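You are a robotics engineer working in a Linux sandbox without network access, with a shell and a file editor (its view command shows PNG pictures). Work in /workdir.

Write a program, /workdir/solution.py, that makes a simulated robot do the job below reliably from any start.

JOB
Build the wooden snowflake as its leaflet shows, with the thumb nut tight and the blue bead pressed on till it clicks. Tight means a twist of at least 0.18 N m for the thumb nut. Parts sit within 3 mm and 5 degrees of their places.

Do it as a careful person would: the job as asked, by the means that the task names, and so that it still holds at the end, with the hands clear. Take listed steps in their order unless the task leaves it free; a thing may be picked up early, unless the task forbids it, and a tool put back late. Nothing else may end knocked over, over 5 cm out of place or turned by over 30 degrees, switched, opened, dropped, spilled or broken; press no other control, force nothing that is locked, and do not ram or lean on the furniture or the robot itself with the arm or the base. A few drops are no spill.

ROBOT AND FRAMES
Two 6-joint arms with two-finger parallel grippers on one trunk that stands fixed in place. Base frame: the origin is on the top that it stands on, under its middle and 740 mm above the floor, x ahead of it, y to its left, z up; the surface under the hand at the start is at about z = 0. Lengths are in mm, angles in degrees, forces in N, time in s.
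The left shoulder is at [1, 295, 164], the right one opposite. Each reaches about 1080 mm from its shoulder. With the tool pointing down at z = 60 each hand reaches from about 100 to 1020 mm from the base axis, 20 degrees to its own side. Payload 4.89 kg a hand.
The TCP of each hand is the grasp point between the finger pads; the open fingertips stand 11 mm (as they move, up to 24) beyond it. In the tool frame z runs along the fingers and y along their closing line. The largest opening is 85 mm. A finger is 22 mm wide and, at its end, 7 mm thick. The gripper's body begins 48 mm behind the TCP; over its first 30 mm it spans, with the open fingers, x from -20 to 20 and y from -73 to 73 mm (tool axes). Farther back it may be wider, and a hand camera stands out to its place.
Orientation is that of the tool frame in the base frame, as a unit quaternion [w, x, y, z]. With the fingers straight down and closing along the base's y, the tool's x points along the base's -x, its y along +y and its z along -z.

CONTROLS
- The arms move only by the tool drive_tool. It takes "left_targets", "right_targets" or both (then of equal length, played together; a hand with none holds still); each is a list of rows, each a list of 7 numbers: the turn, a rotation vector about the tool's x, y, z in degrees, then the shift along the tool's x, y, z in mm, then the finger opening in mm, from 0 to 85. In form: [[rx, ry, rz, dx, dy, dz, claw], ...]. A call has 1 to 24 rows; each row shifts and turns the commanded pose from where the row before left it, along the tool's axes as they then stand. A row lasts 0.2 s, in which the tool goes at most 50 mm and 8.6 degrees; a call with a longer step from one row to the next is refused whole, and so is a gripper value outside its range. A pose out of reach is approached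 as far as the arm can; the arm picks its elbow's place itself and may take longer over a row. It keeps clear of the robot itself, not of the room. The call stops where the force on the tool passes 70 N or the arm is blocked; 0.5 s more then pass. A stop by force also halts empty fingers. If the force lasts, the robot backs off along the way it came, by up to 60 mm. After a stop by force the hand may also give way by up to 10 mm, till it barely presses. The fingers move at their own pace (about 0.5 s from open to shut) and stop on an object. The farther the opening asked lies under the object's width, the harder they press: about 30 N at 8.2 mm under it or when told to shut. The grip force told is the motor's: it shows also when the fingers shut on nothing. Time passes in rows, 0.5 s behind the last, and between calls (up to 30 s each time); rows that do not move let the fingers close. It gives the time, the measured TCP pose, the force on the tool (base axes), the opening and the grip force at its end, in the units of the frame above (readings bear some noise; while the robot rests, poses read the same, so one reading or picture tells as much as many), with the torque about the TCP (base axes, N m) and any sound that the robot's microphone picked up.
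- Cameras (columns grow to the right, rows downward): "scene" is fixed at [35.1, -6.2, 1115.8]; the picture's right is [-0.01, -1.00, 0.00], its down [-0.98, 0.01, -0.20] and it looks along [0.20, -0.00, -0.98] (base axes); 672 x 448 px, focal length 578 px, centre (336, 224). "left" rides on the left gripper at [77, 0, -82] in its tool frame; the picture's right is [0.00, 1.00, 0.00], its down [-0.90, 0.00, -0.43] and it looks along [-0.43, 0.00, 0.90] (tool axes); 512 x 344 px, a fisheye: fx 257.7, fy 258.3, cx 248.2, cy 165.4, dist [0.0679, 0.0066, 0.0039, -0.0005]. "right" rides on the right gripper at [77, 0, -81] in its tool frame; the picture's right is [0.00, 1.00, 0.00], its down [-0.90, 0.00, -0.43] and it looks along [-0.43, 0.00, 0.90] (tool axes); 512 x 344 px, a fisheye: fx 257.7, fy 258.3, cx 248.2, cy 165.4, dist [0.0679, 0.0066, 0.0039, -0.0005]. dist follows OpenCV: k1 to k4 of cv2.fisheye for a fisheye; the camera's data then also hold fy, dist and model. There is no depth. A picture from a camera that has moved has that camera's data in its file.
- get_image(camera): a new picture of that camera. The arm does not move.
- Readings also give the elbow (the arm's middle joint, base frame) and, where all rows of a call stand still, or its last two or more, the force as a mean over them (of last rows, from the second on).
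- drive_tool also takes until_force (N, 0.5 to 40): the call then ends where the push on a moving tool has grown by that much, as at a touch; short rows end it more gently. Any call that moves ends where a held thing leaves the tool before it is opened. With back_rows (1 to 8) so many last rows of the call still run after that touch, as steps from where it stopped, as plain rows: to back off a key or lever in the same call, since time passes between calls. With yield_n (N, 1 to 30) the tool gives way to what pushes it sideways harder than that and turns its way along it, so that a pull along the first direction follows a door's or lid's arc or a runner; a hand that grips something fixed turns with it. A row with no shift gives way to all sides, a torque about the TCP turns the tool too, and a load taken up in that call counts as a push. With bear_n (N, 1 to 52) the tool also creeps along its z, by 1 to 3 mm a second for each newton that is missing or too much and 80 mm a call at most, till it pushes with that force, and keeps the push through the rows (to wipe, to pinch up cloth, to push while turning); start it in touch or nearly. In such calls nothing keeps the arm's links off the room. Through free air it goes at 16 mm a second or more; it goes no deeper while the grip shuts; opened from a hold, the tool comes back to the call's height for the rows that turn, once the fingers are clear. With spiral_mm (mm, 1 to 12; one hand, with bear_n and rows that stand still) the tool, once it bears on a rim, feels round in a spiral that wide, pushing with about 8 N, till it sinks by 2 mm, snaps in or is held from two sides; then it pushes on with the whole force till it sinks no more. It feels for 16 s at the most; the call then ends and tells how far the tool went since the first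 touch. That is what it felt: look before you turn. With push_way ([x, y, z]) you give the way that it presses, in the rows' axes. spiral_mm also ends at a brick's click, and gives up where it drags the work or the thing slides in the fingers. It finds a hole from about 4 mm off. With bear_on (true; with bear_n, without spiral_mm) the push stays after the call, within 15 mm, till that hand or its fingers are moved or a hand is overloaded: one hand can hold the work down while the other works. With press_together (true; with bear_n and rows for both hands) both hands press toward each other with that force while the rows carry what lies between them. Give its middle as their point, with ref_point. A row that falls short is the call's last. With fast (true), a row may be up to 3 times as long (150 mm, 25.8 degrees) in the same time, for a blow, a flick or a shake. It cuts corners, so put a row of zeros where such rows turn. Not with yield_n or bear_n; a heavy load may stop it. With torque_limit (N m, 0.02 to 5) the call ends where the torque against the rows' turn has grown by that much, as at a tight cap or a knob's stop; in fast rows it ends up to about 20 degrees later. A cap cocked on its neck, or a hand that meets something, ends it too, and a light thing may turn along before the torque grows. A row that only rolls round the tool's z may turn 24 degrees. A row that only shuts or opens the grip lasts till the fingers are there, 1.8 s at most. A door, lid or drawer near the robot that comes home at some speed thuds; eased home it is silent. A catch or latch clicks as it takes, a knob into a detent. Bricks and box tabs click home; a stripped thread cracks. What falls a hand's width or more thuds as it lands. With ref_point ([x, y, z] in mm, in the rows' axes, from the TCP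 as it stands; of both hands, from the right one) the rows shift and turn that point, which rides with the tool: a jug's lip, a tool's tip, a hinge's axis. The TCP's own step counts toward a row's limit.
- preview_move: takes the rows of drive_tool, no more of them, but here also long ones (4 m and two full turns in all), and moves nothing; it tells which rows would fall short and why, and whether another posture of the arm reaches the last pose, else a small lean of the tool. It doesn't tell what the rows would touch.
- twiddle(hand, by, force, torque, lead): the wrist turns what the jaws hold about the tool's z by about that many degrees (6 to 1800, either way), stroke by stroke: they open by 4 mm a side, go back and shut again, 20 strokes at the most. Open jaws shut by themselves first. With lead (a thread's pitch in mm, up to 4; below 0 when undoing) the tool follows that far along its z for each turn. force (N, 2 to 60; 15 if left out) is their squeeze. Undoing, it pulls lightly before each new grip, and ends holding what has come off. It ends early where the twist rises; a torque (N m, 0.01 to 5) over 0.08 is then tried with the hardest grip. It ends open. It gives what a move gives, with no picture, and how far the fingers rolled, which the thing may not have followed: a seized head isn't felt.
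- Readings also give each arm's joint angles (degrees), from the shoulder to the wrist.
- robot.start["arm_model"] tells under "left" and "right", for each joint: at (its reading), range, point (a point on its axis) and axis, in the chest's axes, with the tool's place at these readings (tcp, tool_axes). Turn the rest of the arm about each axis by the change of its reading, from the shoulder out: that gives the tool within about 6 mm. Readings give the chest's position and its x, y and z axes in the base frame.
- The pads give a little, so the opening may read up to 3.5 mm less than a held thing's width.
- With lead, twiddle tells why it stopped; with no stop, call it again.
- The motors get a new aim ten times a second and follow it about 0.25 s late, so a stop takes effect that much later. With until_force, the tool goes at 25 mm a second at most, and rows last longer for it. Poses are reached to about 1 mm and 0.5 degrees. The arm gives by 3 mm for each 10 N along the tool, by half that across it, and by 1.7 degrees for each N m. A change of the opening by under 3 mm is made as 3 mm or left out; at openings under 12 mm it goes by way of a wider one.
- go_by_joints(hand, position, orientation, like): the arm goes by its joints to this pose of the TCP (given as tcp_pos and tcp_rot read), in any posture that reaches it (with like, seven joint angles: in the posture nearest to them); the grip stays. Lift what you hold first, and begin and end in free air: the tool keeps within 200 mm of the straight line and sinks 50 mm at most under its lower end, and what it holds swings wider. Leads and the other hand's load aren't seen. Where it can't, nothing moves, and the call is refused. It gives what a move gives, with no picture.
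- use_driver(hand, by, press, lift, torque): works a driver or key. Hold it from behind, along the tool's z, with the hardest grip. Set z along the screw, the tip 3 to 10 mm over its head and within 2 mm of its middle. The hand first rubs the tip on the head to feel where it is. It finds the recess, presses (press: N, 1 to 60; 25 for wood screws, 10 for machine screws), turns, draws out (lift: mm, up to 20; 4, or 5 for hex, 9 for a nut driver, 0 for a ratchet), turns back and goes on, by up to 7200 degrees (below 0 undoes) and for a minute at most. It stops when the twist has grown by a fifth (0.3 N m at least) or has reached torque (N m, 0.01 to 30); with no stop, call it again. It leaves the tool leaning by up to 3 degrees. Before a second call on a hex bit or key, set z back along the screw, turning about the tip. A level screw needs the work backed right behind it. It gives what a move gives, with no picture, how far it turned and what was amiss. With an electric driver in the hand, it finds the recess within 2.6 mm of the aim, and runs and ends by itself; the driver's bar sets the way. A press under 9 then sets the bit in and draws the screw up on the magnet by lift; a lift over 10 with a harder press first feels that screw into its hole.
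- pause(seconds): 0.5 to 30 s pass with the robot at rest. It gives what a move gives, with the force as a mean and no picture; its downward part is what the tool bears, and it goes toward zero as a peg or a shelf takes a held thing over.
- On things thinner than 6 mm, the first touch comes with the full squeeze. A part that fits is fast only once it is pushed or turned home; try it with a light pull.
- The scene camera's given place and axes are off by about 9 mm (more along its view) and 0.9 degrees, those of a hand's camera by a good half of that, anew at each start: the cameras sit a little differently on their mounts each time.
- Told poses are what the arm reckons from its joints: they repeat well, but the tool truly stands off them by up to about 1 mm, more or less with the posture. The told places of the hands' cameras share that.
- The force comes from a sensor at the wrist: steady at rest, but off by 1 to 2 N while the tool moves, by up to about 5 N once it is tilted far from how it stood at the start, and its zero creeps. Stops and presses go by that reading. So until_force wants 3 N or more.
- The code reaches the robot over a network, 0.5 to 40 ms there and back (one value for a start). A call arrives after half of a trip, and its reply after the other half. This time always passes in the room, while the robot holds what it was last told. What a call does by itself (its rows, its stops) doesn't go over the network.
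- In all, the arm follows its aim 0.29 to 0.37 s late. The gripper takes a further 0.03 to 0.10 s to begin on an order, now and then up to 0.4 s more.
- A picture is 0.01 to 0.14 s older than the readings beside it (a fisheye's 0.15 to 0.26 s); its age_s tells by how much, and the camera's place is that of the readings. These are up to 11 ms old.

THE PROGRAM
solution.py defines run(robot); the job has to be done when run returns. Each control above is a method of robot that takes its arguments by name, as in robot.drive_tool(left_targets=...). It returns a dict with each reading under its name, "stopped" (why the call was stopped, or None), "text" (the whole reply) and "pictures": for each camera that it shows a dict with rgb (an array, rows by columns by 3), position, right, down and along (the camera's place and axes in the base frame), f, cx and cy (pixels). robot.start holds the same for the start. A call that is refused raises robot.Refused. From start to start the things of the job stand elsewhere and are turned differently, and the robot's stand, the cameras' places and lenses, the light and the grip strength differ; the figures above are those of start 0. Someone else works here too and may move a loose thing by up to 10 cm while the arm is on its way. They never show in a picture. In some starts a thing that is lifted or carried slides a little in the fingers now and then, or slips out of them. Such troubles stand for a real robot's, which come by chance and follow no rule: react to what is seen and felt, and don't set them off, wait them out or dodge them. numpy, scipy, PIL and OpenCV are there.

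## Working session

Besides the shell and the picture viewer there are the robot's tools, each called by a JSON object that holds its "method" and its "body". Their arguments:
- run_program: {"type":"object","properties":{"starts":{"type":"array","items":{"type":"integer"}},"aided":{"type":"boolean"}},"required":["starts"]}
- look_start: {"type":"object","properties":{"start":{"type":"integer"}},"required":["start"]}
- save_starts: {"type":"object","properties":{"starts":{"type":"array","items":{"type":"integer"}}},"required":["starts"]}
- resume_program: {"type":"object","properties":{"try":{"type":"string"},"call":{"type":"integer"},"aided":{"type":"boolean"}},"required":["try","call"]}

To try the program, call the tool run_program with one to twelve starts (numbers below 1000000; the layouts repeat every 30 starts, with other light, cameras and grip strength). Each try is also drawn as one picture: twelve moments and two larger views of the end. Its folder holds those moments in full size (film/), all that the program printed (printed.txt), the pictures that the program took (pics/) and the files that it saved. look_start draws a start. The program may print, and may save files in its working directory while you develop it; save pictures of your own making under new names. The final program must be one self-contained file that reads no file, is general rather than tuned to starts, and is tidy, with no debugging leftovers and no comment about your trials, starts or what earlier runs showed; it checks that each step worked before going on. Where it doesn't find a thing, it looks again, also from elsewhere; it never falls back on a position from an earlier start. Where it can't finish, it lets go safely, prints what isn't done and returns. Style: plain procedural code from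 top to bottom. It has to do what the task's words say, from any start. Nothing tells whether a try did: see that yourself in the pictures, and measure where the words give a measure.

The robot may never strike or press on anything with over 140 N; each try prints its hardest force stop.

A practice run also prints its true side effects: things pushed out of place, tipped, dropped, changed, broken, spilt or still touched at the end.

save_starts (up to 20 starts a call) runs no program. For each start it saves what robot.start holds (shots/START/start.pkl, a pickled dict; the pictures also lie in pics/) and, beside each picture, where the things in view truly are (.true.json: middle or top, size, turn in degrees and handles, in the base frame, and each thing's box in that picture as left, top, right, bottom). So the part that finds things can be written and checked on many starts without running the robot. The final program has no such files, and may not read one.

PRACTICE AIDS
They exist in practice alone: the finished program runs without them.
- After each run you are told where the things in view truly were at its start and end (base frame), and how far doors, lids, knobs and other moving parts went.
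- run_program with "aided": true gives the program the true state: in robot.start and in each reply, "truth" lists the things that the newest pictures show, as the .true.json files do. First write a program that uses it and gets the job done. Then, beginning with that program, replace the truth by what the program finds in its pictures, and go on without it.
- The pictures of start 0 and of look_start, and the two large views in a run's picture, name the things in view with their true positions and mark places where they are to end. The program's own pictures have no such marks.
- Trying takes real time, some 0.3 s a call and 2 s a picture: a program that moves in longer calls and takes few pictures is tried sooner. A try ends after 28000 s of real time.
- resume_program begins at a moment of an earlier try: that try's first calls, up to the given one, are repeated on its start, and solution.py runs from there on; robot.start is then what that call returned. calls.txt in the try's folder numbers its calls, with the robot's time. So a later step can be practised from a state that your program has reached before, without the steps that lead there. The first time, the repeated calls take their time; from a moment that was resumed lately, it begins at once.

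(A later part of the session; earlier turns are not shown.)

```bash
cd /workdir && cat src/p1.py src/p2.py
```

```text
"""Builds the wooden snowflake: long arms, short arms, cover, thumb nut, bead.

Lengths are in mm and angles in degrees. A thing on the table is a dict with
its "kind" and its "pose" (x, y, yaw); an arm's yaw points from tenon to head.
A hand's pose is a pair of the TCP's position and the tool's axes (columns).
"""
import itertools
import re

import cv2
import numpy as np
from scipy import ndimage
from scipy.optimize import least_squares
from scipy.sparse.csgraph import dijkstra
from scipy.spatial.transform import Rotation


# ---------------------------------------------------------------- geometry

UP = np.array([0.0, 0.0, 1.0])


def unit(v):
    return v / np.linalg.norm(v, axis=-1, keepdims=True)


def wrap(angle, period=360.0):
    return (angle + period / 2) % period - period / 2


def heading(angle):
    a = np.radians(angle)
    return np.stack([np.cos(a), np.sin(a), 0 * a], -1)


def bearing(v):
    return np.degrees(np.arctan2(v[..., 1], v[..., 0]))


def turn(vector):
    """Rotation matrix of a rotation vector."""
    flat = np.radians(vector).reshape(-1, 3)
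    return Rotation.from_rotvec(flat).as_matrix().reshape(*np.shape(vector), 3)


def turn_between(a, b):
    """The rotation vector, in a's own axes, that takes the axes a to b."""
    return np.degrees(Rotation.from_matrix(np.swapaxes(a, -1, -2) @ b).as_rotvec())


def point(xy, z=0.0):
    return np.asarray(xy, float)[..., :2] @ np.eye(2, 3) + z * UP


def apart(a, b):
    return np.linalg.norm(point(a) - point(b), axis=-1)


def laid(points, pose):
    """Points of a part's own plane, with the part at this pose."""
    return np.asarray(points)[..., :2] @ turn(pose[2] * UP)[:2, :2].T + pose[:2]


def circle(radius, corners):
    return radius * heading(np.arange(corners) * 360 / corners)[:, :2]


def mirrored(half):
    half = np.array(half)
    return np.vstack([half * [1, -1], half[-2:0:-1]])


def arm_outline(flank, head_at, head_radius):
    head = [head_at, 0] + head_radius * heading(np.arange(-120, 121, 30))[:, :2]
    flank = np.array(flank)
    return np.vstack([flank * [1, -1], head, flank[::-1]])


def hub_outline():
    sectors = []
    for k in range(16):
        depth, inner, mouth = (43.58, 5.47, 4.11) if k % 2 else (34.57, 6.28, 4.13)
        corners = [(62.03, -mouth), (depth, -inner), (depth, inner), (62.03, mouth), (62.04, 12.34)]
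        sectors.append(laid(corners, (0, 0, 22.5 * k)))
    return np.vstack(sectors)


# ---------------------------------------------------------------- the kit

OUTLINE = {
    "hub": hub_outline(),
    "long": arm_outline([(-58.67, 5.79), (-30.82, 3.61), (-30.82, 7.49), (-17.84, 15.44), (-5.8, 17.73),
                         (6.13, 15.99), (20, 10.53), (33.96, 5.9)], 46.15, 12.52),
    "short": arm_outline([(-37.34, 4.97), (-18.27, 3.59), (-18.27, 5.28), (-7.55, 7.43), (0.52, 7.83),
                          (10.75, 6.41), (18.93, 4.88)], 27.52, 9.83),
    "cover": circle(54.9, 36),
    "nut": circle(13.8, 24),
    "bead": circle(9, 16),
    "lying bead": circle(9, 16),
    "hole": circle(3.3, 16)[::-1],
    "long pattern": mirrored([(-26.2, 0), (-18, 7.6), (-12, 11.5), (-6, 12.8), (2, 11.5), (14, 7.9), (24, 3.2),
                              (30.3, 0), (36, 6.4), (39, 7.7), (44, 6.6), (50, 3.8), (55.3, 0)]),
    "short pattern": mirrored([(-15, 0), (-10, 2.9), (-5, 4.6), (2, 4), (12, 1.8), (17.3, 0), (22, 5), (24, 5.6),
                               (28, 4.4), (34.7, 0)]),
}
DISCS = {    # each part as discs along its axis: place and radius
    "hub": [(0, 63.3)],
    "long": [(-53, 7), (-43, 5.5), (-32, 7), (-19, 15), (-6, 18), (8, 16), (22, 10), (33, 7), (46, 12.6)],
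    "short": [(-32, 6), (-22, 5.5), (-12, 7), (0, 8), (12, 6.5), (27.5, 10)],
    "cover": [(0, 55)],
    "nut": [(0, 14)],
    "bead": [(0, 9)],
    "lying bead": [(0, 12)],
}
SKIN = {"bead": np.vstack([np.c_[circle(radius, 24), np.full(24, z)]
                           for radius, z in [(8.8, 0), *(9 * heading(np.arange(0, 90, 12))[:, :2] + [0, 9])]])}
SKIN["lying bead"] = (SKIN["bead"] - 9 * UP) @ turn([0, -90, 0]) + 9 * UP    # its yaw points to its dome
FACE = dict.fromkeys([*OUTLINE, "flake"], 12) | dict.fromkeys(SKIN, 9) | {"cover": 4}    # the outline's height
COUNT = {"hub": 1, "long": 8, "short": 8, "cover": 1, "nut": 1, "bead": 1}
SYMMETRY = dict.fromkeys(OUTLINE, 360) | {"hub": 45, "flake": 45, "cover": 0, "nut": 0, "bead": 0, "hole": 0}
ARMS = ("long", "short")
LENGTH = {"long": 117.3, "short": 74.7}
SEAT = {"long": 93.7, "short": 81.4}    # from the stud to the middle of a fitted arm
PLAY = 0.8    # an arm goes in this far out of its seat, to clear the pocket's end
FLAKE_RADIUS, STUD_TOP, BOSS_TOP = 153, 50.0, 28.0


def pocket_kind(pocket):
    return "short" if pocket % 2 else "long"


def pocket_pose(hub, pocket, out=0.0):
    """Where the arm of this pocket lies, or would lie if drawn out by so much."""
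    yaw = hub[..., 2] + 22.5 * pocket
    return point(hub) + (SEAT[pocket_kind(pocket)] + out) * heading(yaw) + yaw[..., None] * UP


def contour(corners, step=1.5, trim=1.0):
    """Points along an outline, clear of its corners, and the outward normals there."""
    points, normals = [], []
    for a, b in zip(corners, np.roll(corners, -1, 0)):
        length = np.linalg.norm(b - a)
        count = int((length - 2 * trim) / step) + 1
        shares = np.linspace(trim, length - trim, count) / length if count > 1 else [0.5]
        points += [[*(a + s * (b - a)), 0] for s in shares]
        normals += [[(b - a)[1] / length, (a - b)[0] / length, 0]] * len(shares)
    return np.array(points), np.array(normals)


def outside_hub(kind):
    """Which points of an arm's contour stand clear of the hub once the arm is fitted."""
    return CONTOUR[kind][0][:, 0] > 65 - SEAT[kind]


def flake_contour():
    """The contour of all sixteen arms in the hub's frame, and the pocket that each point belongs to."""
    points, normals, pockets = [], [], []
    for pocket in range(16):
        kind, spin = pocket_kind(pocket), turn(22.5 * pocket * UP)
        along, outward = (a[outside_hub(kind)][::2] for a in CONTOUR[kind])
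        points += list((along + [SEAT[kind] + PLAY, 0, 0]) @ spin.T)
        normals += list(outward @ spin.T)
        pockets += [pocket] * len(along)
    return (np.array(points), np.array(normals)), np.array(pockets)


def face_contour(kind):
    """An arm's contour together with the inner edge of its engraved pattern."""
    points, normals = CONTOUR[kind + " pattern"]
    return np.vstack([points - 0.55 * normals, CONTOUR[kind][0]]), np.vstack([normals, CONTOUR[kind][1]])


CONTOUR = {kind: contour(corners) for kind, corners in OUTLINE.items()}
CONTOUR.update({kind + " pattern": face_contour(kind) for kind in ARMS})
CONTOUR["flake"], POCKET_OF = flake_contour()


def discs(kind, pose):
    """The part's footprint at one pose or at many: x, y and radius of each disc."""
    pose = np.asarray(pose, float)[..., None, :]
    along, radius = np.array(DISCS[kind], float).T
    middles = pose[..., :2] + along[:, None] * heading(pose[..., 2])[..., :2]
    return np.concatenate([middles, 0 * middles[..., :1] + radius[:, None]], -1)


def gap(a, b):
    """The least free distance between two sets of discs or balls, or between many such sets."""
    p, q = a[..., :-1], b[..., :-1]
    squares = (p * p).sum(-1)[..., :, None] + (q * q).sum(-1)[..., None, :] - 2 * p @ np.swapaxes(q, -1, -2)
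    between = np.sqrt(np.abs(squares)) - a[..., :, None, -1] - b[..., None, :, -1]
    return between.min((-1, -2), initial=1e3)


def fingertip(width):
    """How far the fingertips stand beyond the TCP at this opening."""
    return np.sqrt(57.5 ** 2 - (width / 2 - 5.5) ** 2) - 33


# ---------------------------------------------------------------- pictures

def colour_measures(rgb):
    """How green and how blue each pixel is, whatever its brightness."""
    log = np.log(cv2.GaussianBlur(rgb.astype(np.float32), (0, 0), 1.0) + 6)
    return log[..., 1] - (log[..., 0] + log[..., 2]) / 2, log[..., 2] - log[..., 0]


def mat_colour(rgb):
    """The mat's two colour measures as this camera renders them."""
    green, blue = colour_measures(rgb)
    mat = (green > 0.09) & (rgb[..., 1] > 50)
    return np.median(green[mat]), np.median(blue[mat])


def aim(view, mount):
    """Corrects the camera's told place by a shift and a turn on its mount."""
    position, axes = view["told"]
    view["position"] = position + axes @ mount[:3]
    view["axes"] = axes @ turn(mount[3:6])


def project(view, points):
    local = (points - view["position"]) @ view["axes"]
    radius = np.hypot(local[..., 0], local[..., 1]) + 1e-9
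    angle = np.minimum(np.arctan2(radius, local[..., 2]), 1.5)
    bent = angle * np.polyval([*view["dist"][::-1], 1], angle ** 2)
    return view["centre"] + view["focal"] * local[..., :2] * (bent / radius)[..., None]


def make_view(picture, pose, width, mount, colour):
    """A hand camera's picture with its geometry and the layers that the searches use."""
    left, _, right = np.linalg.svd(np.array([picture["right"], picture["down"], picture["along"]]).T)
    view = {"told": (np.array(picture["position"], float), left @ right), "dist": np.array(picture["dist"]),
            "centre": np.array([picture["cx"], picture["cy"]]), "focal": np.array([picture["f"], picture["fy"]]),
            "pose": pose}
    aim(view, mount)

    rgb = np.asarray(picture["rgb"], np.float32)
    clear = np.zeros(rgb.shape[:2], np.uint8)
    clear[3:-26, 3:-3] = 1
    tip = fingertip(width)
    for side, (x, y, z) in itertools.product((-1, 1), ((12, 10, (tip - 38, tip + 1)), (16, 32, (-70, tip - 27)))):
        box = np.array(list(itertools.product((-x, x), (side * (width / 2 - 0.5), side * (width / 2 + y)), z)))
        corners = project(view, pose[0] + box @ pose[1].T)
        cv2.fillConvexPoly(clear, cv2.convexHull(corners.round().astype(np.int32)), 0)

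    green, blue = colour_measures(rgb)
    green, blue = green - colour[0], blue - colour[1]
    mat = (green > -0.075) & (blue > -0.17) & (blue < 0.12) & (rgb[..., 1] > 25) & (rgb[..., 0] < 238)
    light = (rgb[..., 0] + rgb[..., 2]) / 2
    weight = cv2.erode(mat.astype(np.float32), np.ones((5, 5))) + 1e-9
    level = [cv2.GaussianBlur(layer, (0, 0), 12) + 0.01 * layer.mean() for layer in (light * weight, weight)]
    view["clear"] = clear.astype(np.float32)
    view["mat"] = mat.astype(np.float32)
    view["sure mat"] = cv2.erode(view["mat"], np.ones((3, 3)))
    brighter = (light * level[1] / level[0]).astype(np.float32)
    view["wood"] = np.clip((brighter - 1.05) / 0.3, 0, 1) * ~mat
    view["blue"] = np.clip(np.minimum((blue - green) / 0.3, (blue - 0.04) / 0.14), 0, 1).astype(np.float32)
    pale = np.maximum(1.3 * rgb[..., 2] - 0.3 * rgb[..., 0], 0)    # low for the parts' brown sides, as for the mat
    view["light"] = cv2.GaussianBlur(np.log(pale + 30), (0, 0), 0.5)
    view["other"] = -green
    view["solid"] = 1 - view["mat"]
    lines = cv2.morphologyEx(view["light"], cv2.MORPH_BLACKHAT, np.ones((5, 5)))
    view["lines"] = np.clip(cv2.dilate(lines, cv2.getStructuringElement(cv2.MORPH_CROSS, (3, 3))) / 0.15, 0, 1)
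    return view


def sample(view, layer, pixels):
    """A layer's values at these pixels, zero outside the picture."""
    flat = pixels.reshape(-1, 2)
    return ndimage.map_coordinates(view[layer], flat.T[::-1], order=1).reshape(pixels.shape[:-1])


def grid(xs, ys, z):
    return np.stack(np.broadcast_arrays(xs[:, None], ys[None, :], float(z)), -1)


# ---------------------------------------------------------------- finding and measuring parts

CLOSE = 270    # up to this distance a picture shows the engraving


def stencil(outlines, yaw, cell, lined):
    """Weights that give a layer's mean inside these outlines, or on them if lined, less its mean just beside."""
    half = int((max(np.linalg.norm(o, axis=1).max() for o in outlines) + 5) / cell) + 2
    size, fine = 2 * half + 1, 3
    inside = np.zeros((size * fine, size * fine), np.uint8)
    for outline in outlines:
        corners = (laid(outline, (0, 0, yaw))[:, ::-1] / cell + half + 0.5) * fine - 0.5
        corners = [(corners * 16).round().astype(np.int32)]
        if lined:
            cv2.polylines(inside, corners, True, 1, shift=4)
        else:
            cv2.fillPoly(inside, corners, 1, shift=4)
    away = cv2.distanceTransform(1 - inside, cv2.DIST_L2, 3) * cell / fine
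    parts = [cv2.resize(m.astype(np.float32), (size, size), interpolation=cv2.INTER_AREA)
             for m in (inside, (away > (2 if lined else 0.5)) & (away < 5))]
    return parts[0] / parts[0].sum() - parts[1] / parts[1].sum()


def match(view, kind, low, high, cell, outlines=None, height=None):
    """Poses between the corners low and high where the picture looks like this part, best first."""
    xs, ys = np.arange(low[0], high[0], cell), np.arange(low[1], high[1], cell)
    pixels = project(view, grid(xs, ys, height or FACE[kind]))
    name = {"nut": "solid", "bead": "blue", "pattern": "lines"}.get(kind.split()[-1], "wood")
    layer = sample(view, name, pixels)
    if name == "wood":
        layer = np.roll(cv2.morphologyEx(layer, cv2.MORPH_CLOSE, np.ones((2, 2)), anchor=(0, 0)), (1, 1), (0, 1))
    layer = (layer - 0.5) * sample(view, "clear", pixels)
    best, yaws = np.full(layer.shape, -1.0), np.zeros(layer.shape)
    for yaw in np.arange(0, 360 if outlines else SYMMETRY[kind] or 1, 3 if outlines or cell < 2 else 5):
        weights = stencil(outlines or [OUTLINE[kind]], yaw, cell, name == "lines")
        score = cv2.filter2D(layer, -1, weights, borderType=cv2.BORDER_CONSTANT)
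        yaws[score > best] = yaw
        best = np.maximum(best, score)
    least = {"blue": 0.3, "lines": 0.35}.get(name, 0.45)
    rows, columns = np.nonzero((best == ndimage.maximum_filter(best, int(20 / cell))) & (best > least))
    return np.c_[xs[rows], ys[columns], yaws[rows, columns]][np.argsort(-best[rows, columns])]


def posed(points, pose):
    """Points of a part's face at a full pose: x, y, yaw, height, pitch, roll."""
    axes = turn(pose[2] * UP) @ turn([pose[5], pose[4], 0])
    return points @ axes.T + [pose[0], pose[1], pose[3]]


def find_edges(view, layer, points, normals, pose, reach):
    """Where the layer drops near each contour point: the pixel, the way across and whether it is usable."""
    at = project(view, posed(points, pose))
    along = project(view, posed(points + 0.2 * np.cross(UP, normals), pose)) - at
    across = unit(np.stack([-along[:, 1], along[:, 0]], -1))
    steps = np.arange(-reach - 1.5, reach + 1.51, 0.25)
    line = at[:, None] + steps[:, None] * across[:, None]
    values = sample(view, layer, line)
    drop = values[:, :-4] - values[:, 4:]
    rows = np.arange(len(points))
    peak = np.argmax(drop[:, 4:-4], 1) + 4
    around = peak[:, None] + np.arange(-4, 5)
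    weight = np.clip(drop[rows[:, None], around] - drop[rows, peak][:, None] / 2, 1e-9, None)
    offset = (weight * steps[2:-2][around]).sum(1) / weight.sum(1)
    visible = sample(view, "clear", line[:, [4, -5]]).min(1) > 0.99
    sharp = (drop[rows, peak] > (0.045 if layer == "light" else 0.02)) & (np.abs(offset) < reach - 0.1)
    return at + offset[:, None] * across, across, visible, visible & sharp


def fit_outline(view, kind, pose, height=None, slack=1e-3, keep=None, reaches=(5, 3, 2, 1.5)):
    """Fits a part's outline to the picture's edges.

    Returns the full pose, the share of the contour that is in view and the share of that which fits.
    slack is how far height, pitch and roll may stray; keep picks contour points.
    """
    layer = "other" if kind == "nut" else "light"
    points, normals = CONTOUR[kind]
    if keep is not None:
        points, normals = points[keep], normals[keep]
    first = np.array([*pose[:3], FACE[kind] if height is None else height, 0, 0, 0.25], float)
    spread = np.array([20, 20, 20 if SYMMETRY[kind] else 1e-3, slack, slack, slack / 2, 0.5])
    full = first.copy()
    for reach in reaches:
        edges, across, visible, usable = find_edges(view, layer, points, normals, full, reach)

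        def misfit(q):
            return ((edges - project(view, posed(points, q))) * across).sum(1) - q[6]

        for _ in range(4):
            error = misfit(full)
            slope = np.array([error - misfit(full + step) for step in 0.01 * np.eye(7)]).T / 0.01
            weight = usable / (1 + (error / (0.2 * reach)) ** 2) / 0.6 ** 2
            full += np.linalg.solve((slope.T * weight) @ slope + np.diag(spread ** -2.0),
                                    (slope.T * weight) @ error + (first - full) / spread ** 2)
    fitting = usable & (np.abs(misfit(full)) < 0.7)
    return full[:6], visible.mean(), fitting.sum() / max(visible.sum(), 1)


def fit_bead(view, kind, pose, base=0.0):
    """Fits the bead's silhouette to the blue patch there; returns what fit_outline returns."""
    middle = project(view, point(pose, base + 9))
    around = middle + np.vstack([circle(radius, 8) for radius in (1, 3, 5)])
    labels, count = ndimage.label(view["blue"] > max(0.3, sample(view, "blue", around).max() / 2))
    pixels = np.argwhere(labels)[:, ::-1]
    if not count:
        return np.r_[pose, base, 0, 0], 0.0, 0.0
    column, row = pixels[np.argmin(np.linalg.norm(pixels - middle, axis=1))]
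    patch = np.argwhere(labels == labels[row, column])[:, ::-1]
    ways = heading(np.arange(0, 360, 15))[:, :2].T

    def skin(q):
        return project(view, posed(SKIN[kind], [*q, base, 0, 0]))

    def misfit(q):
        return (skin(q) @ ways).max(0) - (patch @ ways).max(0) - 0.3

    starts = [point(pose, yaw) for yaw in range(0, SYMMETRY[kind] or 1, 60)]
    results = [least_squares(misfit, start, bounds=(start - [8, 8, 40], start + [8, 8, 40])) for start in starts]
    best = min(results, key=lambda result: result.cost)
    return np.r_[best.x, base, 0, 0], sample(view, "clear", skin(best.x)).mean(), np.mean(np.abs(best.fun) < 1.3)


def engraved(view, kind, full):
    """What share of an arm's pattern the picture shows, with the arm at this full pose."""
    return sample(view, "lines", project(view, posed(contour(OUTLINE[kind + " pattern"])[0], full))).mean()


def looks_right(view, kind, full):
    """Tells the nut by its hole, the bead by its colour and, from close by, an arm's face by its pattern."""
    def ring(layer, radius):
        return np.median(sample(view, layer, project(view, point(circle(radius, 12) + full[:2], FACE[kind]))))

    if kind in ARMS:
        return np.linalg.norm(point(full) - view["position"]) > CLOSE or engraved(view, kind, full) > 0.3
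    if kind == "nut":
        return ring("light", 1.2) < ring("light", 8.5) - 0.12
    return kind not in SKIN or ring("blue", 4.5) > 0.65


def mat_around(view, kind, pose):
    """What share of a part's surroundings is mat."""
    hull = cv2.convexHull(OUTLINE[kind].astype(np.float32))[:, 0]
    points, normals = contour(hull, 5)
    pixels = project(view, posed(points + 14 * normals, [*pose, 0, 0, 0]))
    clear = sample(view, "clear", pixels)
    return sample(view, "mat", pixels) @ clear / max(clear.sum(), 1)


def detect(view, kinds, taken):
    """The parts that lie flat and well in view, apart from the discs in taken."""
    place = view["position"]
    extent = min(1.7 * place[2], 520)
    cells = grid(place[0] + np.arange(-extent, extent, 10), place[1] + np.arange(-extent, extent, 10), 0)
    near = np.linalg.norm(cells[..., :2] - place[:2], axis=-1) < extent
    cells = cells[near & (sample(view, "mat", project(view, cells)) > 0.5)]
    things = []
    for kind in kinds if len(cells) else ():
        for pose in match(view, kind, cells.min(0) - 10, cells.max(0) + 10, 2.0):
            distance = np.linalg.norm(point(pose) - place)
            if gap(discs(kind, pose), taken) < -5 or mat_around(view, kind, pose) < (0.5 if distance < CLOSE else 0.7):
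                continue
            if kind in SKIN:
                full, visible, fitting = fit_bead(view, kind, pose)
            else:
                reach = np.clip(900 / distance, 2.2, 5)
                _, visible, fitting = fit_outline(view, kind, pose, slack=3, reaches=(reach, reach, 2.5, 2, 1.5))
                full = fit_outline(view, kind, pose, reaches=(reach, reach, 2.5, 2))[0]
            if visible > 0.85 and fitting > 0.75 and looks_right(view, kind, full):
                things.append({"kind": kind, "pose": full[:3], "distance": distance})
                taken = np.vstack([taken, discs(kind, full[:3])])
    return things


def sight_lines(view, kind, place):
    """The ways from the camera to both ends of each arm near this place that shows its face, at whatever height."""
    ends, lines = np.outer([-0.5, 0.5], [LENGTH[kind], 0, 0]), []
    for height in (15, 24):
        for pose in match(view, kind + " pattern", place - 170, place + 170, 1.25, height=height)[:16]:
            full, visible, fitting = fit_outline(view, kind + " pattern", pose, height, 12, reaches=(3, 3, 2.5, 2, 1.5))
            if visible > 0.85 and fitting > 0.6 and engraved(view, kind, full) > 0.7:
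                lines.append(unit(posed(ends, full) - view["position"]))
    return lines


def detect_faces(views, kind, place):
    """The arms near this place that lie face up, also on top of others, with the heights of their two ends."""
    cameras, arms = np.array([view["position"] for view in views]), []
    for lines in itertools.product(*(sight_lines(view, kind, place) for view in views)):
        across = np.eye(3) - np.einsum("vei,vej->evij", lines, lines)
        ends = np.linalg.solve(across.sum(1), np.einsum("evij,vj->ei", across, cameras)[..., None])[..., 0]
        miss = np.abs(np.einsum("evij,evj->evi", across, ends[:, None] - cameras)).max()
        error = miss + abs(np.linalg.norm(ends[1] - ends[0]) - LENGTH[kind]) / 2
        if error < 2.5 and 5 < ends[:, 2].min() and ends[:, 2].max() < 50:
            pose = np.array([*ends.mean(0)[:2], bearing(ends[1] - ends[0])])
            arms.append({"kind": kind, "pose": pose, "tops": ends[:, 2], "error": error})
    return sorted(arms, key=lambda arm: arm["error"])


def detect_bars(views, place, taken):
    """The poses of things on the mat, apart from the discs in taken, that are as long as a short arm and as slim."""
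    cells = grid(place[0] + np.arange(-170, 170), place[1] + np.arange(-170, 170), 8)
    solid = gap(np.concatenate([cells[..., :2], np.ones((340, 340, 1))], -1)[..., None, :], taken) > 2
    clear = np.ones_like(solid)
    for view in views:
        solid &= sample(view, "solid", project(view, cells)) > 0.5
        clear &= sample(view, "clear", project(view, cells)) > 0.99
    labels, count = ndimage.label(ndimage.binary_opening(solid, np.ones((4, 4))))
    poses = []
    for patch in (labels == label for label in range(1, count + 1)):
        middle, sides, _ = cv2.minAreaRect(cells[patch][:, :2].astype(np.float32))
        if clear[patch].all() and abs(max(sides) - LENGTH["short"]) < 8 and 8 < min(sides) < 26:
            spread = cells[patch][:, :2] - cells[patch][:, :2].mean(0)
            poses.append(np.array([*middle, bearing(np.linalg.eigh(spread.T @ spread)[1][:, 1])]))
    return poses
```

```bash
cd /workdir && cat src/p3.py src/p5.py
```

```text
# ---------------------------------------------------------------- the room

HANDS = ("left", "right")
CELL = 5.0
MAP_X, MAP_Y = np.arange(-60, 1000, CELL), np.arange(-1300, 1100, CELL)
MAP = grid(MAP_X, MAP_Y, 0)
LEAFLET_DEPTH, LEAFLET_HEIGHT, LEAFLET_LEAN = 195, 275, 29
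CLUTTER_HEIGHT = 65
MAST = np.array([[0, 0, z, 55] for z in range(0, 171, 34)]
                + [[-0.216 * (z - 170), 0, z, 45] for z in range(200, 900, 40)], float)

state = {}


class Setback(Exception):
    """A step went wrong and may be tried again."""


class OutOfReach(Setback):
    """No pose was found for a step; it may be tried again with narrower margins."""


def other(hand):
    return "right" if hand == "left" else "left"


def painted(flat, margin):
    """The map's cells that lie within this margin of these discs."""
    cells = np.zeros(MAP.shape[:2], np.uint8)
    for row, column, radius in np.round((flat - [MAP_X[0], MAP_Y[0], -margin]) / CELL).astype(int).tolist():
        cv2.circle(cells, (column, row), radius, 1, -1)
    return cells > 0


def on_map(layer, places):
    cells = np.round((places[..., :2] - MAP[0, 0, :2]) / CELL).astype(int)
    return layer[tuple(np.moveaxis(np.clip(cells, 0, np.array(layer.shape) - 1), -1, 0))]


def update_room():
    """Places the walls where the mat was seen to end, and a leaning leaflet wherever it ends early.

    Any other broad patch that is neither mat nor a part of the kit is clutter, to be kept clear of.
    """
    patches = ndimage.label(ndimage.binary_opening(state["mat"], np.ones((6, 2))))[0]
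    mat = patches == np.argmax(np.bincount(patches[patches > 0]))
    depth = np.where(mat, MAP_X[:, None], MAP_X[0]).max(0)
    back, right = ndimage.median_filter(depth, 9).max() + CELL / 2, MAP_Y[mat.any(0)][0] - CELL / 2
    strange = state["seen"] & ~state["mat"] & ~state["explained"] & (MAP[..., 0] < back) & (MAP[..., 1] > right)
    foot, leaflets = back - LEAFLET_DEPTH, []
    for columns, in ndimage.find_objects(ndimage.label(ndimage.median_filter(depth, 3) < foot + 30)[0]):
        if np.ptp(MAP_Y[columns]) > 130:
            front = np.clip(np.percentile(depth[columns], 70) + CELL / 2, foot - 40, foot + 3)
            leaflets.append((front, MAP_Y[columns][0] - CELL / 2, MAP_Y[columns][-1] + CELL / 2))
            strange[MAP_X > front - 10, columns] = False
    clutter = cv2.morphologyEx(strange.astype(np.uint8), cv2.MORPH_CLOSE, np.ones((7, 7)))
    clutter = cv2.morphologyEx(clutter, cv2.MORPH_OPEN, np.ones((13, 13)))
    state["room"] = {"back": back, "right": right, "leaflets": leaflets,
                     "clutter": CELL * np.clip(cv2.distanceTransform(1 - clutter, cv2.DIST_L2, 5) - 2, 0, 200)}


def room_gap(balls):
    """How far each ball (x, y, z, radius) keeps from the walls, the leaflets and the clutter."""
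    x, y, z, radius = np.moveaxis(balls, -1, 0)
    room, slope = state["room"], heading(-LEAFLET_LEAN)
    free = np.minimum.reduce([room["back"] - x, y - room["right"],
                              np.hypot(on_map(room["clutter"], balls), np.maximum(z - CLUTTER_HEIGHT, 0))])
    for front, low, high in room["leaflets"]:
        ahead = np.maximum((front - x) * slope[0] - z * slope[1], z - LEAFLET_HEIGHT)
        beside = np.maximum(low - y, y - high)
        outside = np.hypot(np.maximum(ahead, 0), np.maximum(beside, 0))
        free = np.minimum(free, outside + np.minimum(np.maximum(ahead, beside), 0))
    return free - radius


# ---------------------------------------------------------------- the arms of the robot

SIDE = {"left": -1.0, "right": 1.0}
JOINT_LOW, JOINT_HIGH = np.array([-165, -90, 12, -60, 15, -171]), np.array([165, 108, 160, 268, 165, 171])
NOTHING, NOWHERE = np.zeros((0, 4)), np.zeros((0, 3))    # no balls, no discs


def shoulder(hand):
    return np.array([60, -420 * SIDE[hand], 164.0])


def tool_down(yaw, lean=0.0, way=0.0):
    """Tool axes with the camera on the side opposite yaw, and the wrist leaning towards way."""
    yaw, lean, way = np.broadcast_arrays(yaw, lean, way)
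    return turn(lean[..., None] * heading(way + 90.0)) @ turn(yaw[..., None] * UP) * [-1, 1, -1]


def wrist_frame(hand, position, along):
    """The wrist's middle, the arm's heading and its plane's normal, and the last but one joint's axis."""
    wrist = position - 242 * along
    out = wrist - shoulder(hand)
    offset = np.arcsin(np.minimum(134 / np.hypot(out[..., 0], out[..., 1]), 1))
    forward = heading(bearing(out) - SIDE[hand] * np.degrees(offset))
    normal = SIDE[hand] * np.cross(UP, forward)
    return wrist, forward, normal, unit(-SIDE[hand] * np.cross(normal, along))


def wrist_roll(hand, position, axes):
    zero = -wrist_frame(hand, position, axes[..., 2])[3]
    sine = (np.cross(zero, axes[..., 0]) * axes[..., 2]).sum(-1)
    return SIDE[hand] * np.degrees(np.arctan2(sine, (zero * axes[..., 0]).sum(-1)))


def string(start, end, count, radius):
    """Balls strung from start to end."""
    start, end = np.broadcast_arrays(start, end)
    middles = start[..., None, :] + np.linspace(0, 1, count)[:, None] * (end - start)[..., None, :]
    return np.concatenate([middles, 0 * middles[..., :1] + radius], -1)


def pedestal(hand):
    return np.vstack([string(shoulder(hand) - 164 * UP, shoulder(hand) - 100 * UP, 3, 75),
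                      string(shoulder(hand) - 60 * UP, shoulder(hand) + 20 * UP, 3, 60)])


def on_tool(position, axes, balls):
    middles = position[..., None, :] + balls[:, :3] @ np.swapaxes(axes, -1, -2)
    return np.concatenate([middles, 0 * middles[..., :1] + balls[:, 3:]], -1)


def arm_shape(hand, position, axes, width):
    """The arm at these poses as balls (upper arm, forearm, wrist, fingers) and its margin to the joints' ends."""
    along = axes[..., 2]
    wrist, forward, normal, axis = wrist_frame(hand, position, along)
    base, bend = shoulder(hand), wrist - 100 * axis
    out, up = ((bend - base) * forward).sum(-1), bend[..., 2] - base[2]
    elbow = np.arccos(np.clip((out ** 2 + up ** 2 - 425 ** 2 - 392 ** 2) / (2 * 425 * 392), -1, 1))
    lift = np.arctan2(out, up) - np.arctan2(392 * np.sin(elbow), 425 + 392 * np.cos(elbow))
    pitch = (np.arctan2((axis * forward).sum(-1), axis[..., 2]) + np.pi / 2) % (2 * np.pi)
    joints = np.stack([SIDE[hand] * bearing(forward), np.degrees(lift), np.degrees(elbow),
                       np.degrees(lift + elbow + np.pi - pitch), np.degrees(np.arccos((normal * along).sum(-1))),
                       wrist_roll(hand, position, axes)], -1)
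    margin = np.minimum(joints - JOINT_LOW, JOINT_HIGH - joints).min(-1)
    margin = np.minimum(4 * margin, np.linalg.norm((wrist - base)[..., :2], axis=-1) - 170)

    top = base + 425 * (np.sin(lift)[..., None] * forward + np.cos(lift)[..., None] * UP)
    upper = np.concatenate([string(base + 70 * normal, base + 150 * normal, 2, 62),
                            string(base + 138 * normal, top + 138 * normal, 8, 53)[..., 1:, :]], -2)
    fore = np.concatenate([string(top + 30 * normal, top + 147 * normal, 3, 56),
                           string(top + 7 * normal, bend - 127 * normal, 9, 41)[..., 1:-1, :]], -2)
    gripper = np.array([(0, 0, -215, 42), (0, 0, -175, 42), (0, 0, -135, 42), (0, 0, -95, 42), (78, 0, -92, 27),
                        (45, 0, -105, 22), (0, -48, -58, 24), (0, 0, -58, 24), (0, 48, -58, 24)], float)
    distal = np.concatenate([string(bend - 140 * normal, bend, 4, 42), string(bend + 50 * axis, wrist, 2, 42),
                             on_tool(position, axes, gripper)], -2)
    fingers = np.array([(0, side * (width / 2 + y), fingertip(width) - z, radius) for side in (-1, 1)
                        for y, z, radius in ((1, 8, 11), (5, 28, 13), (14, 50, 17))])
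    return upper, fore, distal, on_tool(position, axes, fingers), margin


def margins(hand, position, axes, width=85.0, neighbour=None, load=NOTHING):
    """What room is left at these poses; below zero the arm does not reach or comes too near something.

    The columns are for the room's things, the joints' ends, the arm itself, the rest of the robot and the table.
    neighbour is the other hand's pose, its parking pose if left out; load is balls in the tool's frame.
    The room's things get a wider berth after a knock, and the robot's own parts after it has refused to pass them.
    """
    upper, fore, distal, fingers, margin = arm_shape(hand, position, axes, width)
    load = on_tool(position, axes, load)
    ends = np.concatenate([fingers, load], -2)
    links = np.concatenate([upper, fore, distal], -2)
    whole = np.concatenate([links, ends], -2)
    beside = arm_shape(other(hand), *(neighbour or state["parking"][other(hand)]), 85.0)[:4]
    room = [room_gap(links).min(-1) - 14, room_gap(fingers).min(-1) - 4, room_gap(load).min(-1, initial=1e3) - 4]
    itself = [gap(distal, upper) - 38, gap(ends, upper) - 25,
              gap(distal, pedestal(hand)) - 42, gap(ends, pedestal(hand)) - 25]
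    robot = [gap(whole, beside[0]) - 44, gap(whole, np.vstack([*beside[1:], pedestal(other(hand))])) - 30,
             gap(whole, MAST) - 20]
    return np.stack([np.min(room, 0) - 15 * state["knocks"], margin, np.min(itself, 0) - state["caution"],
                     np.min(robot, 0) - state["caution"], (links[..., 2] - links[..., 3]).min(-1) - 22], -1)


def clearance(*arguments):
    return margins(*arguments).min(-1)


def in_sight(place, cells, hand, pose):
    """Which of these places a camera sees past the robot's own parts, with this hand at this pose."""
    upper, fore = arm_shape(hand, *pose, 85.0)[:2]
    beside = arm_shape(other(hand), *state["aim"][other(hand)], 85.0)[:3]
    balls = np.vstack([upper, fore, *beside, MAST, pedestal("left"), pedestal("right")])
    middles = balls[:, :3] - place
    along = unit(cells - place) @ middles.T
    return ~((along > 0) & ((middles ** 2).sum(1) - along ** 2 < (balls[:, 3] + 15) ** 2)).any(-1)


def choose_parking():
    """For each hand a high pose that leaves the middle of the table to the other."""
    for hand in HANDS:
        angle, radius = (a.ravel() for a in np.meshgrid(np.arange(-60, 61, 10.0), np.arange(340, 501, 40.0)))
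        positions = point(shoulder(hand), 420) + radius[:, None] * heading(-SIDE[hand] * angle)
        axes = tool_down(-SIDE[hand] * angle)
        upper, fore, distal, _, margin = arm_shape(hand, positions, axes, 85.0)
        free = np.minimum(margin, room_gap(np.concatenate([upper, fore, distal], -2)).min(-1) - 20)
        best = np.argmax(5 * np.minimum(free, 15) - np.abs(angle - 30) - np.abs(radius - 420) / 10)
        state["parking"][hand] = positions[best], axes[best]


# ---------------------------------------------------------------- choosing grips and places

# Where a part may be taken: along its axis, how wide it is there, how high the fingertips stay,
# and the turns of the tool against the part. The first of each kind, unturned, is the one to fit it with.
GRIPS = {
    "hub": [(0, 6, 28, range(0, 360, 20))],
    "long": [(-5.8, 35.5, 1.5, (0, 180)), (46, 24.5, 1.5, (0, 180)), (-44, 10, 1.5, (0, 180)),
             (47, 24.5, 1.5, (25, 155, 205, 335))],
    "short": [(30, 19.5, 2.0, (0, 180)), (0, 15.6, 1.5, (0, 180)), (-28, 9, 1.5, (0, 180)),
              (0, 74.7, 1.5, (90, 270)), (30, 19.5, 1.5, (25, 155, 205, 335))],
    "cover": [(0, 34, 6.0, range(0, 360, 20))],
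    "nut": [(0, 27.5, 2.5, range(0, 360, 20))],
    "bead": [(0, 18, 1.5, range(0, 360, 20))],
    "lying bead": [(-2, 18, 1.5, (0, 180))],
}
LEANS = (0, -15, 15, -30, 30, 40, 50)    # of the wrist away from the camera's side
SQUEEZE = 9.0
HOVER = 30.0    # how far outside its pocket an arm is held to be measured


def grip_choices(kind, upright):
    """Grips as tool poses in the part's own frame, with the opening to come in with and a cost."""
    choices = []
    for number, (along, width, floor, turns) in enumerate(GRIPS[kind]):
        sideways = (0, -14, 14) if kind in ARMS and width < 17 else (0,)
        for twist, lean, tilt, play in itertools.product(turns, LEANS, sideways, (14, 8)):
            fitting = lean == tilt == 0 and (SYMMETRY[kind] != 360 or number == twist == 0)
            if (upright and not fitting) or width + play > 85:
                continue
            axes = tool_down(twist) @ turn([0, lean, 0]) @ turn([tilt, 0, 0])
            drop = np.abs(axes[2]) @ [11, (width + play) / 2 + 7 * bool(tilt), 0]
            tips = np.array([along, 0, floor + drop]) + point(axes[:, 0]) * lean / 5.5
            choices.append({"position": tips - fingertip(width) * axes[:, 2], "axes": axes, "width": width,
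                            "open": width + play, "along": along, "twist": twist, "lean": lean, "tilt": tilt,
                            "cost": abs(lean) * 4 + abs(tilt) * 25 + 40 * number + 60 * (play < 10)})
    return choices


def rolling_grips(kind):
    """A part's widest grips, each with the stance to let go in after rolling it onto its next side."""
    widest = max(grip[1] for grip in GRIPS[kind])
    ends = [grip for grip in grip_choices(kind, False) if grip["width"] == widest and grip["lean"] in (-30, 50)]
    return [{**grip, "release": {"position": end["position"], "axes": end["axes"]},
             "spin": np.sign(end["lean"]) * grip["axes"][:, 1]}
            for grip, end in itertools.permutations(ends, 2)
            if (grip["twist"], grip["open"]) == (end["twist"], end["open"])]


def raised_grips(arm):
    """Grips on an arm that lies on top of other parts, with the fingertips just above those."""
    grips = []
    for grip in grip_choices(arm["kind"], False):
        fingers = finger_discs(*grip_pose(grip, arm["pose"]), grip["open"])
        beneath = max([FACE[t["kind"]] for t in state["things"] if gap(fingers, footprint(t)) < 2], default=0)
        top = np.interp(grip["along"] / LENGTH[arm["kind"]], (-0.5, 0.5), arm["tops"])
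        rise = max(top - 12, beneath)
        if grip["twist"] % 180 == grip["tilt"] == 0 and abs(grip["lean"]) < 20 and top - rise > 5.5:
            grips.append({**grip, "position": grip["position"] + rise * UP, "cost": grip["cost"] + 40 * (rise - top)})
    return grips


def grip_pose(grip, pose):
    """The hand's pose for a grip on a part at this pose, or at many."""
    pose = np.asarray(pose, float)
    spin = turn(pose[..., 2:3] * UP)
    return point(pose) + spin @ grip["position"], spin @ grip["axes"]


def finger_discs(position, axes, width):
    """Where the fingers' pads and backs come down, as far up as they can meet a part."""
    finger = [*itertools.product((-7.5, 0, 7.5), [4], (0, 14)), *itertools.product((-3, 3), [9], (6, 14))]
    balls = np.array([(x, side * (width / 2 + y), fingertip(width) - z, 4.5) for side in (-1, 1) for x, y, z in finger])
    return on_tool(position, axes, balls)[..., [0, 1, 3]]


def approach_room(hand, position, axes, width, others):
    """The least room left while the open hand comes down to these poses among the discs of other parts."""
    room = np.minimum(*(margins(hand, position + rise * UP, axes, width) for rise in (0, 40)))
    room = (room + state["leeway"] * np.array([0.25, 1, 1, 1, 0.3])).min(-1)
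    return np.minimum(room, gap(finger_discs(position, axes, width), others) - 1.5 + state["leeway"] / 8)


def best_grips(thing, hands, grips, others=None):
    """Which of these grips can be had on the part, among the discs of others; cheapest first: cost, hand, grip."""
    if not grips:
        return []
    stacked = {key: np.array([grip[key] for grip in grips]) for key in ("position", "axes", "open")}
    spin = turn(thing["pose"][2] * UP)
    positions, axes = point(thing["pose"]) + stacked["position"] @ spin.T, spin @ stacked["axes"]
    others, options = np.vstack([footprints(thing) if others is None else others, state["snags"]]), []
    for hand, width in itertools.product(hands, set(stacked["open"])):
        chosen = np.flatnonzero(stacked["open"] == width)
        room = approach_room(hand, positions[chosen], axes[chosen], width, others)
        costs = effort(hand, positions[chosen], axes[chosen]) + 15 * np.maximum(8 + state["leeway"] - room, 0)
        options += [(cost + grips[i]["cost"] + state["random"].uniform(0, 60 * state["tries"]), hand, grips[i])
                    for i, free, cost in zip(chosen, room, costs) if free > 0]
    options = sorted(options, key=lambda option: option[0])[:40]
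    return [(cost, hand, grip) for cost, hand, grip in options
            if not state["leeway"] or allowed(hand, *grip_pose(grip, thing["pose"]), grip["open"])]


def served(hand, hubs):
    """For the hub at each of these poses, which pockets the hand can fill."""
    answers = []
    for pocket in range(16):
        grip = grip_choices(pocket_kind(pocket), True)[0]
        seat, hover = (grip_pose(grip, pocket_pose(hubs, pocket, out)) for out in (0, HOVER))
        answers.append(np.minimum(clearance(hand, *seat, grip["open"]),
                                  clearance(hand, hover[0] + CARRY * UP, hover[1], grip["open"])) > 2)
    return np.stack(answers, -1)


def choose_site():
    """Where to build: where the hub lies if there is room and both hands reach, else the handiest such place."""
    hub = things("hub")[0]
    places = grid(np.arange(200, 430, 25.0), np.arange(-450, 451, 25.0), 0).reshape(-1, 3) + hub["pose"][2] * UP
    places = np.vstack([hub["pose"], places])
    rim = point(places, 0)[:, None] + point(circle(FLAKE_RADIUS, 24), 6)
    rim = np.concatenate([rim, 0 * rim[..., :1]], -1)
    free = np.minimum(room_gap(rim).min(-1), gap(rim, np.vstack([MAST, pedestal("left"), pedestal("right")])))
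    left, right = (served(hand, places) for hand in HANDS)
    crowd = sum(gap(np.c_[places[:, :2], np.full(len(places), FLAKE_RADIUS + 10)][:, None], footprint(t)) < 0
                for t in state["things"] if t is not hub)
    cost = (20 * np.maximum(12 - free, 0) + 100 * (~(left | right)).sum(1) + crowd + apart(places, hub["pose"]) / 200
            + np.maximum(14 - left.sum(1), 0) + np.maximum(14 - right.sum(1), 0))
    cost += (~on_map(state["mat"] | state["explained"], rim)).sum(1)
    cost[0] -= 3
    return places[np.argmin(cost)]


def spare_places(thing, hands, grips=None):
    """Free poses for a part, off the building site, where one of these hands can take it again; best first.

    It is to be taken by one of these grips, or else by the one that it is fitted with.
    """
    kind, site, rng = thing["kind"], state["site"], state["random"]
    cells = MAP[state["mat"] & (MAP[..., 0] > 60) & (apart(MAP, site) < 560)]
    poses = cells[rng.integers(len(cells), size=4000)] + rng.uniform(0, 360, (4000, 1)) * UP
    flat = discs(kind, poses)
    bare = on_map(ndimage.distance_transform_edt(state["mat"]) * CELL, flat)
    taken = np.vstack([footprints(), [[*site[:2], FLAKE_RADIUS]]])
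    free = np.minimum((bare - flat[..., 2]).min(-1) + 5, gap(flat, taken))
    poses, free = poses[free > 20][:700], free[free > 20][:700]
    grips = grips or grip_choices(kind, True)[:1]
    room = np.max([clearance(hand, *grip_pose(grip, poses), 85.0) for hand in hands for grip in grips], 0)
    cost = apart(poses, thing["pose"]) + apart(poses, site) / 2 + 6 * np.maximum(45 - np.minimum(free, room), 0)
    cost += np.abs(wrap(poses[:, 2] - thing["pose"][2])) / 2
    return poses[room > 10][np.argsort(cost[room > 10])]
```

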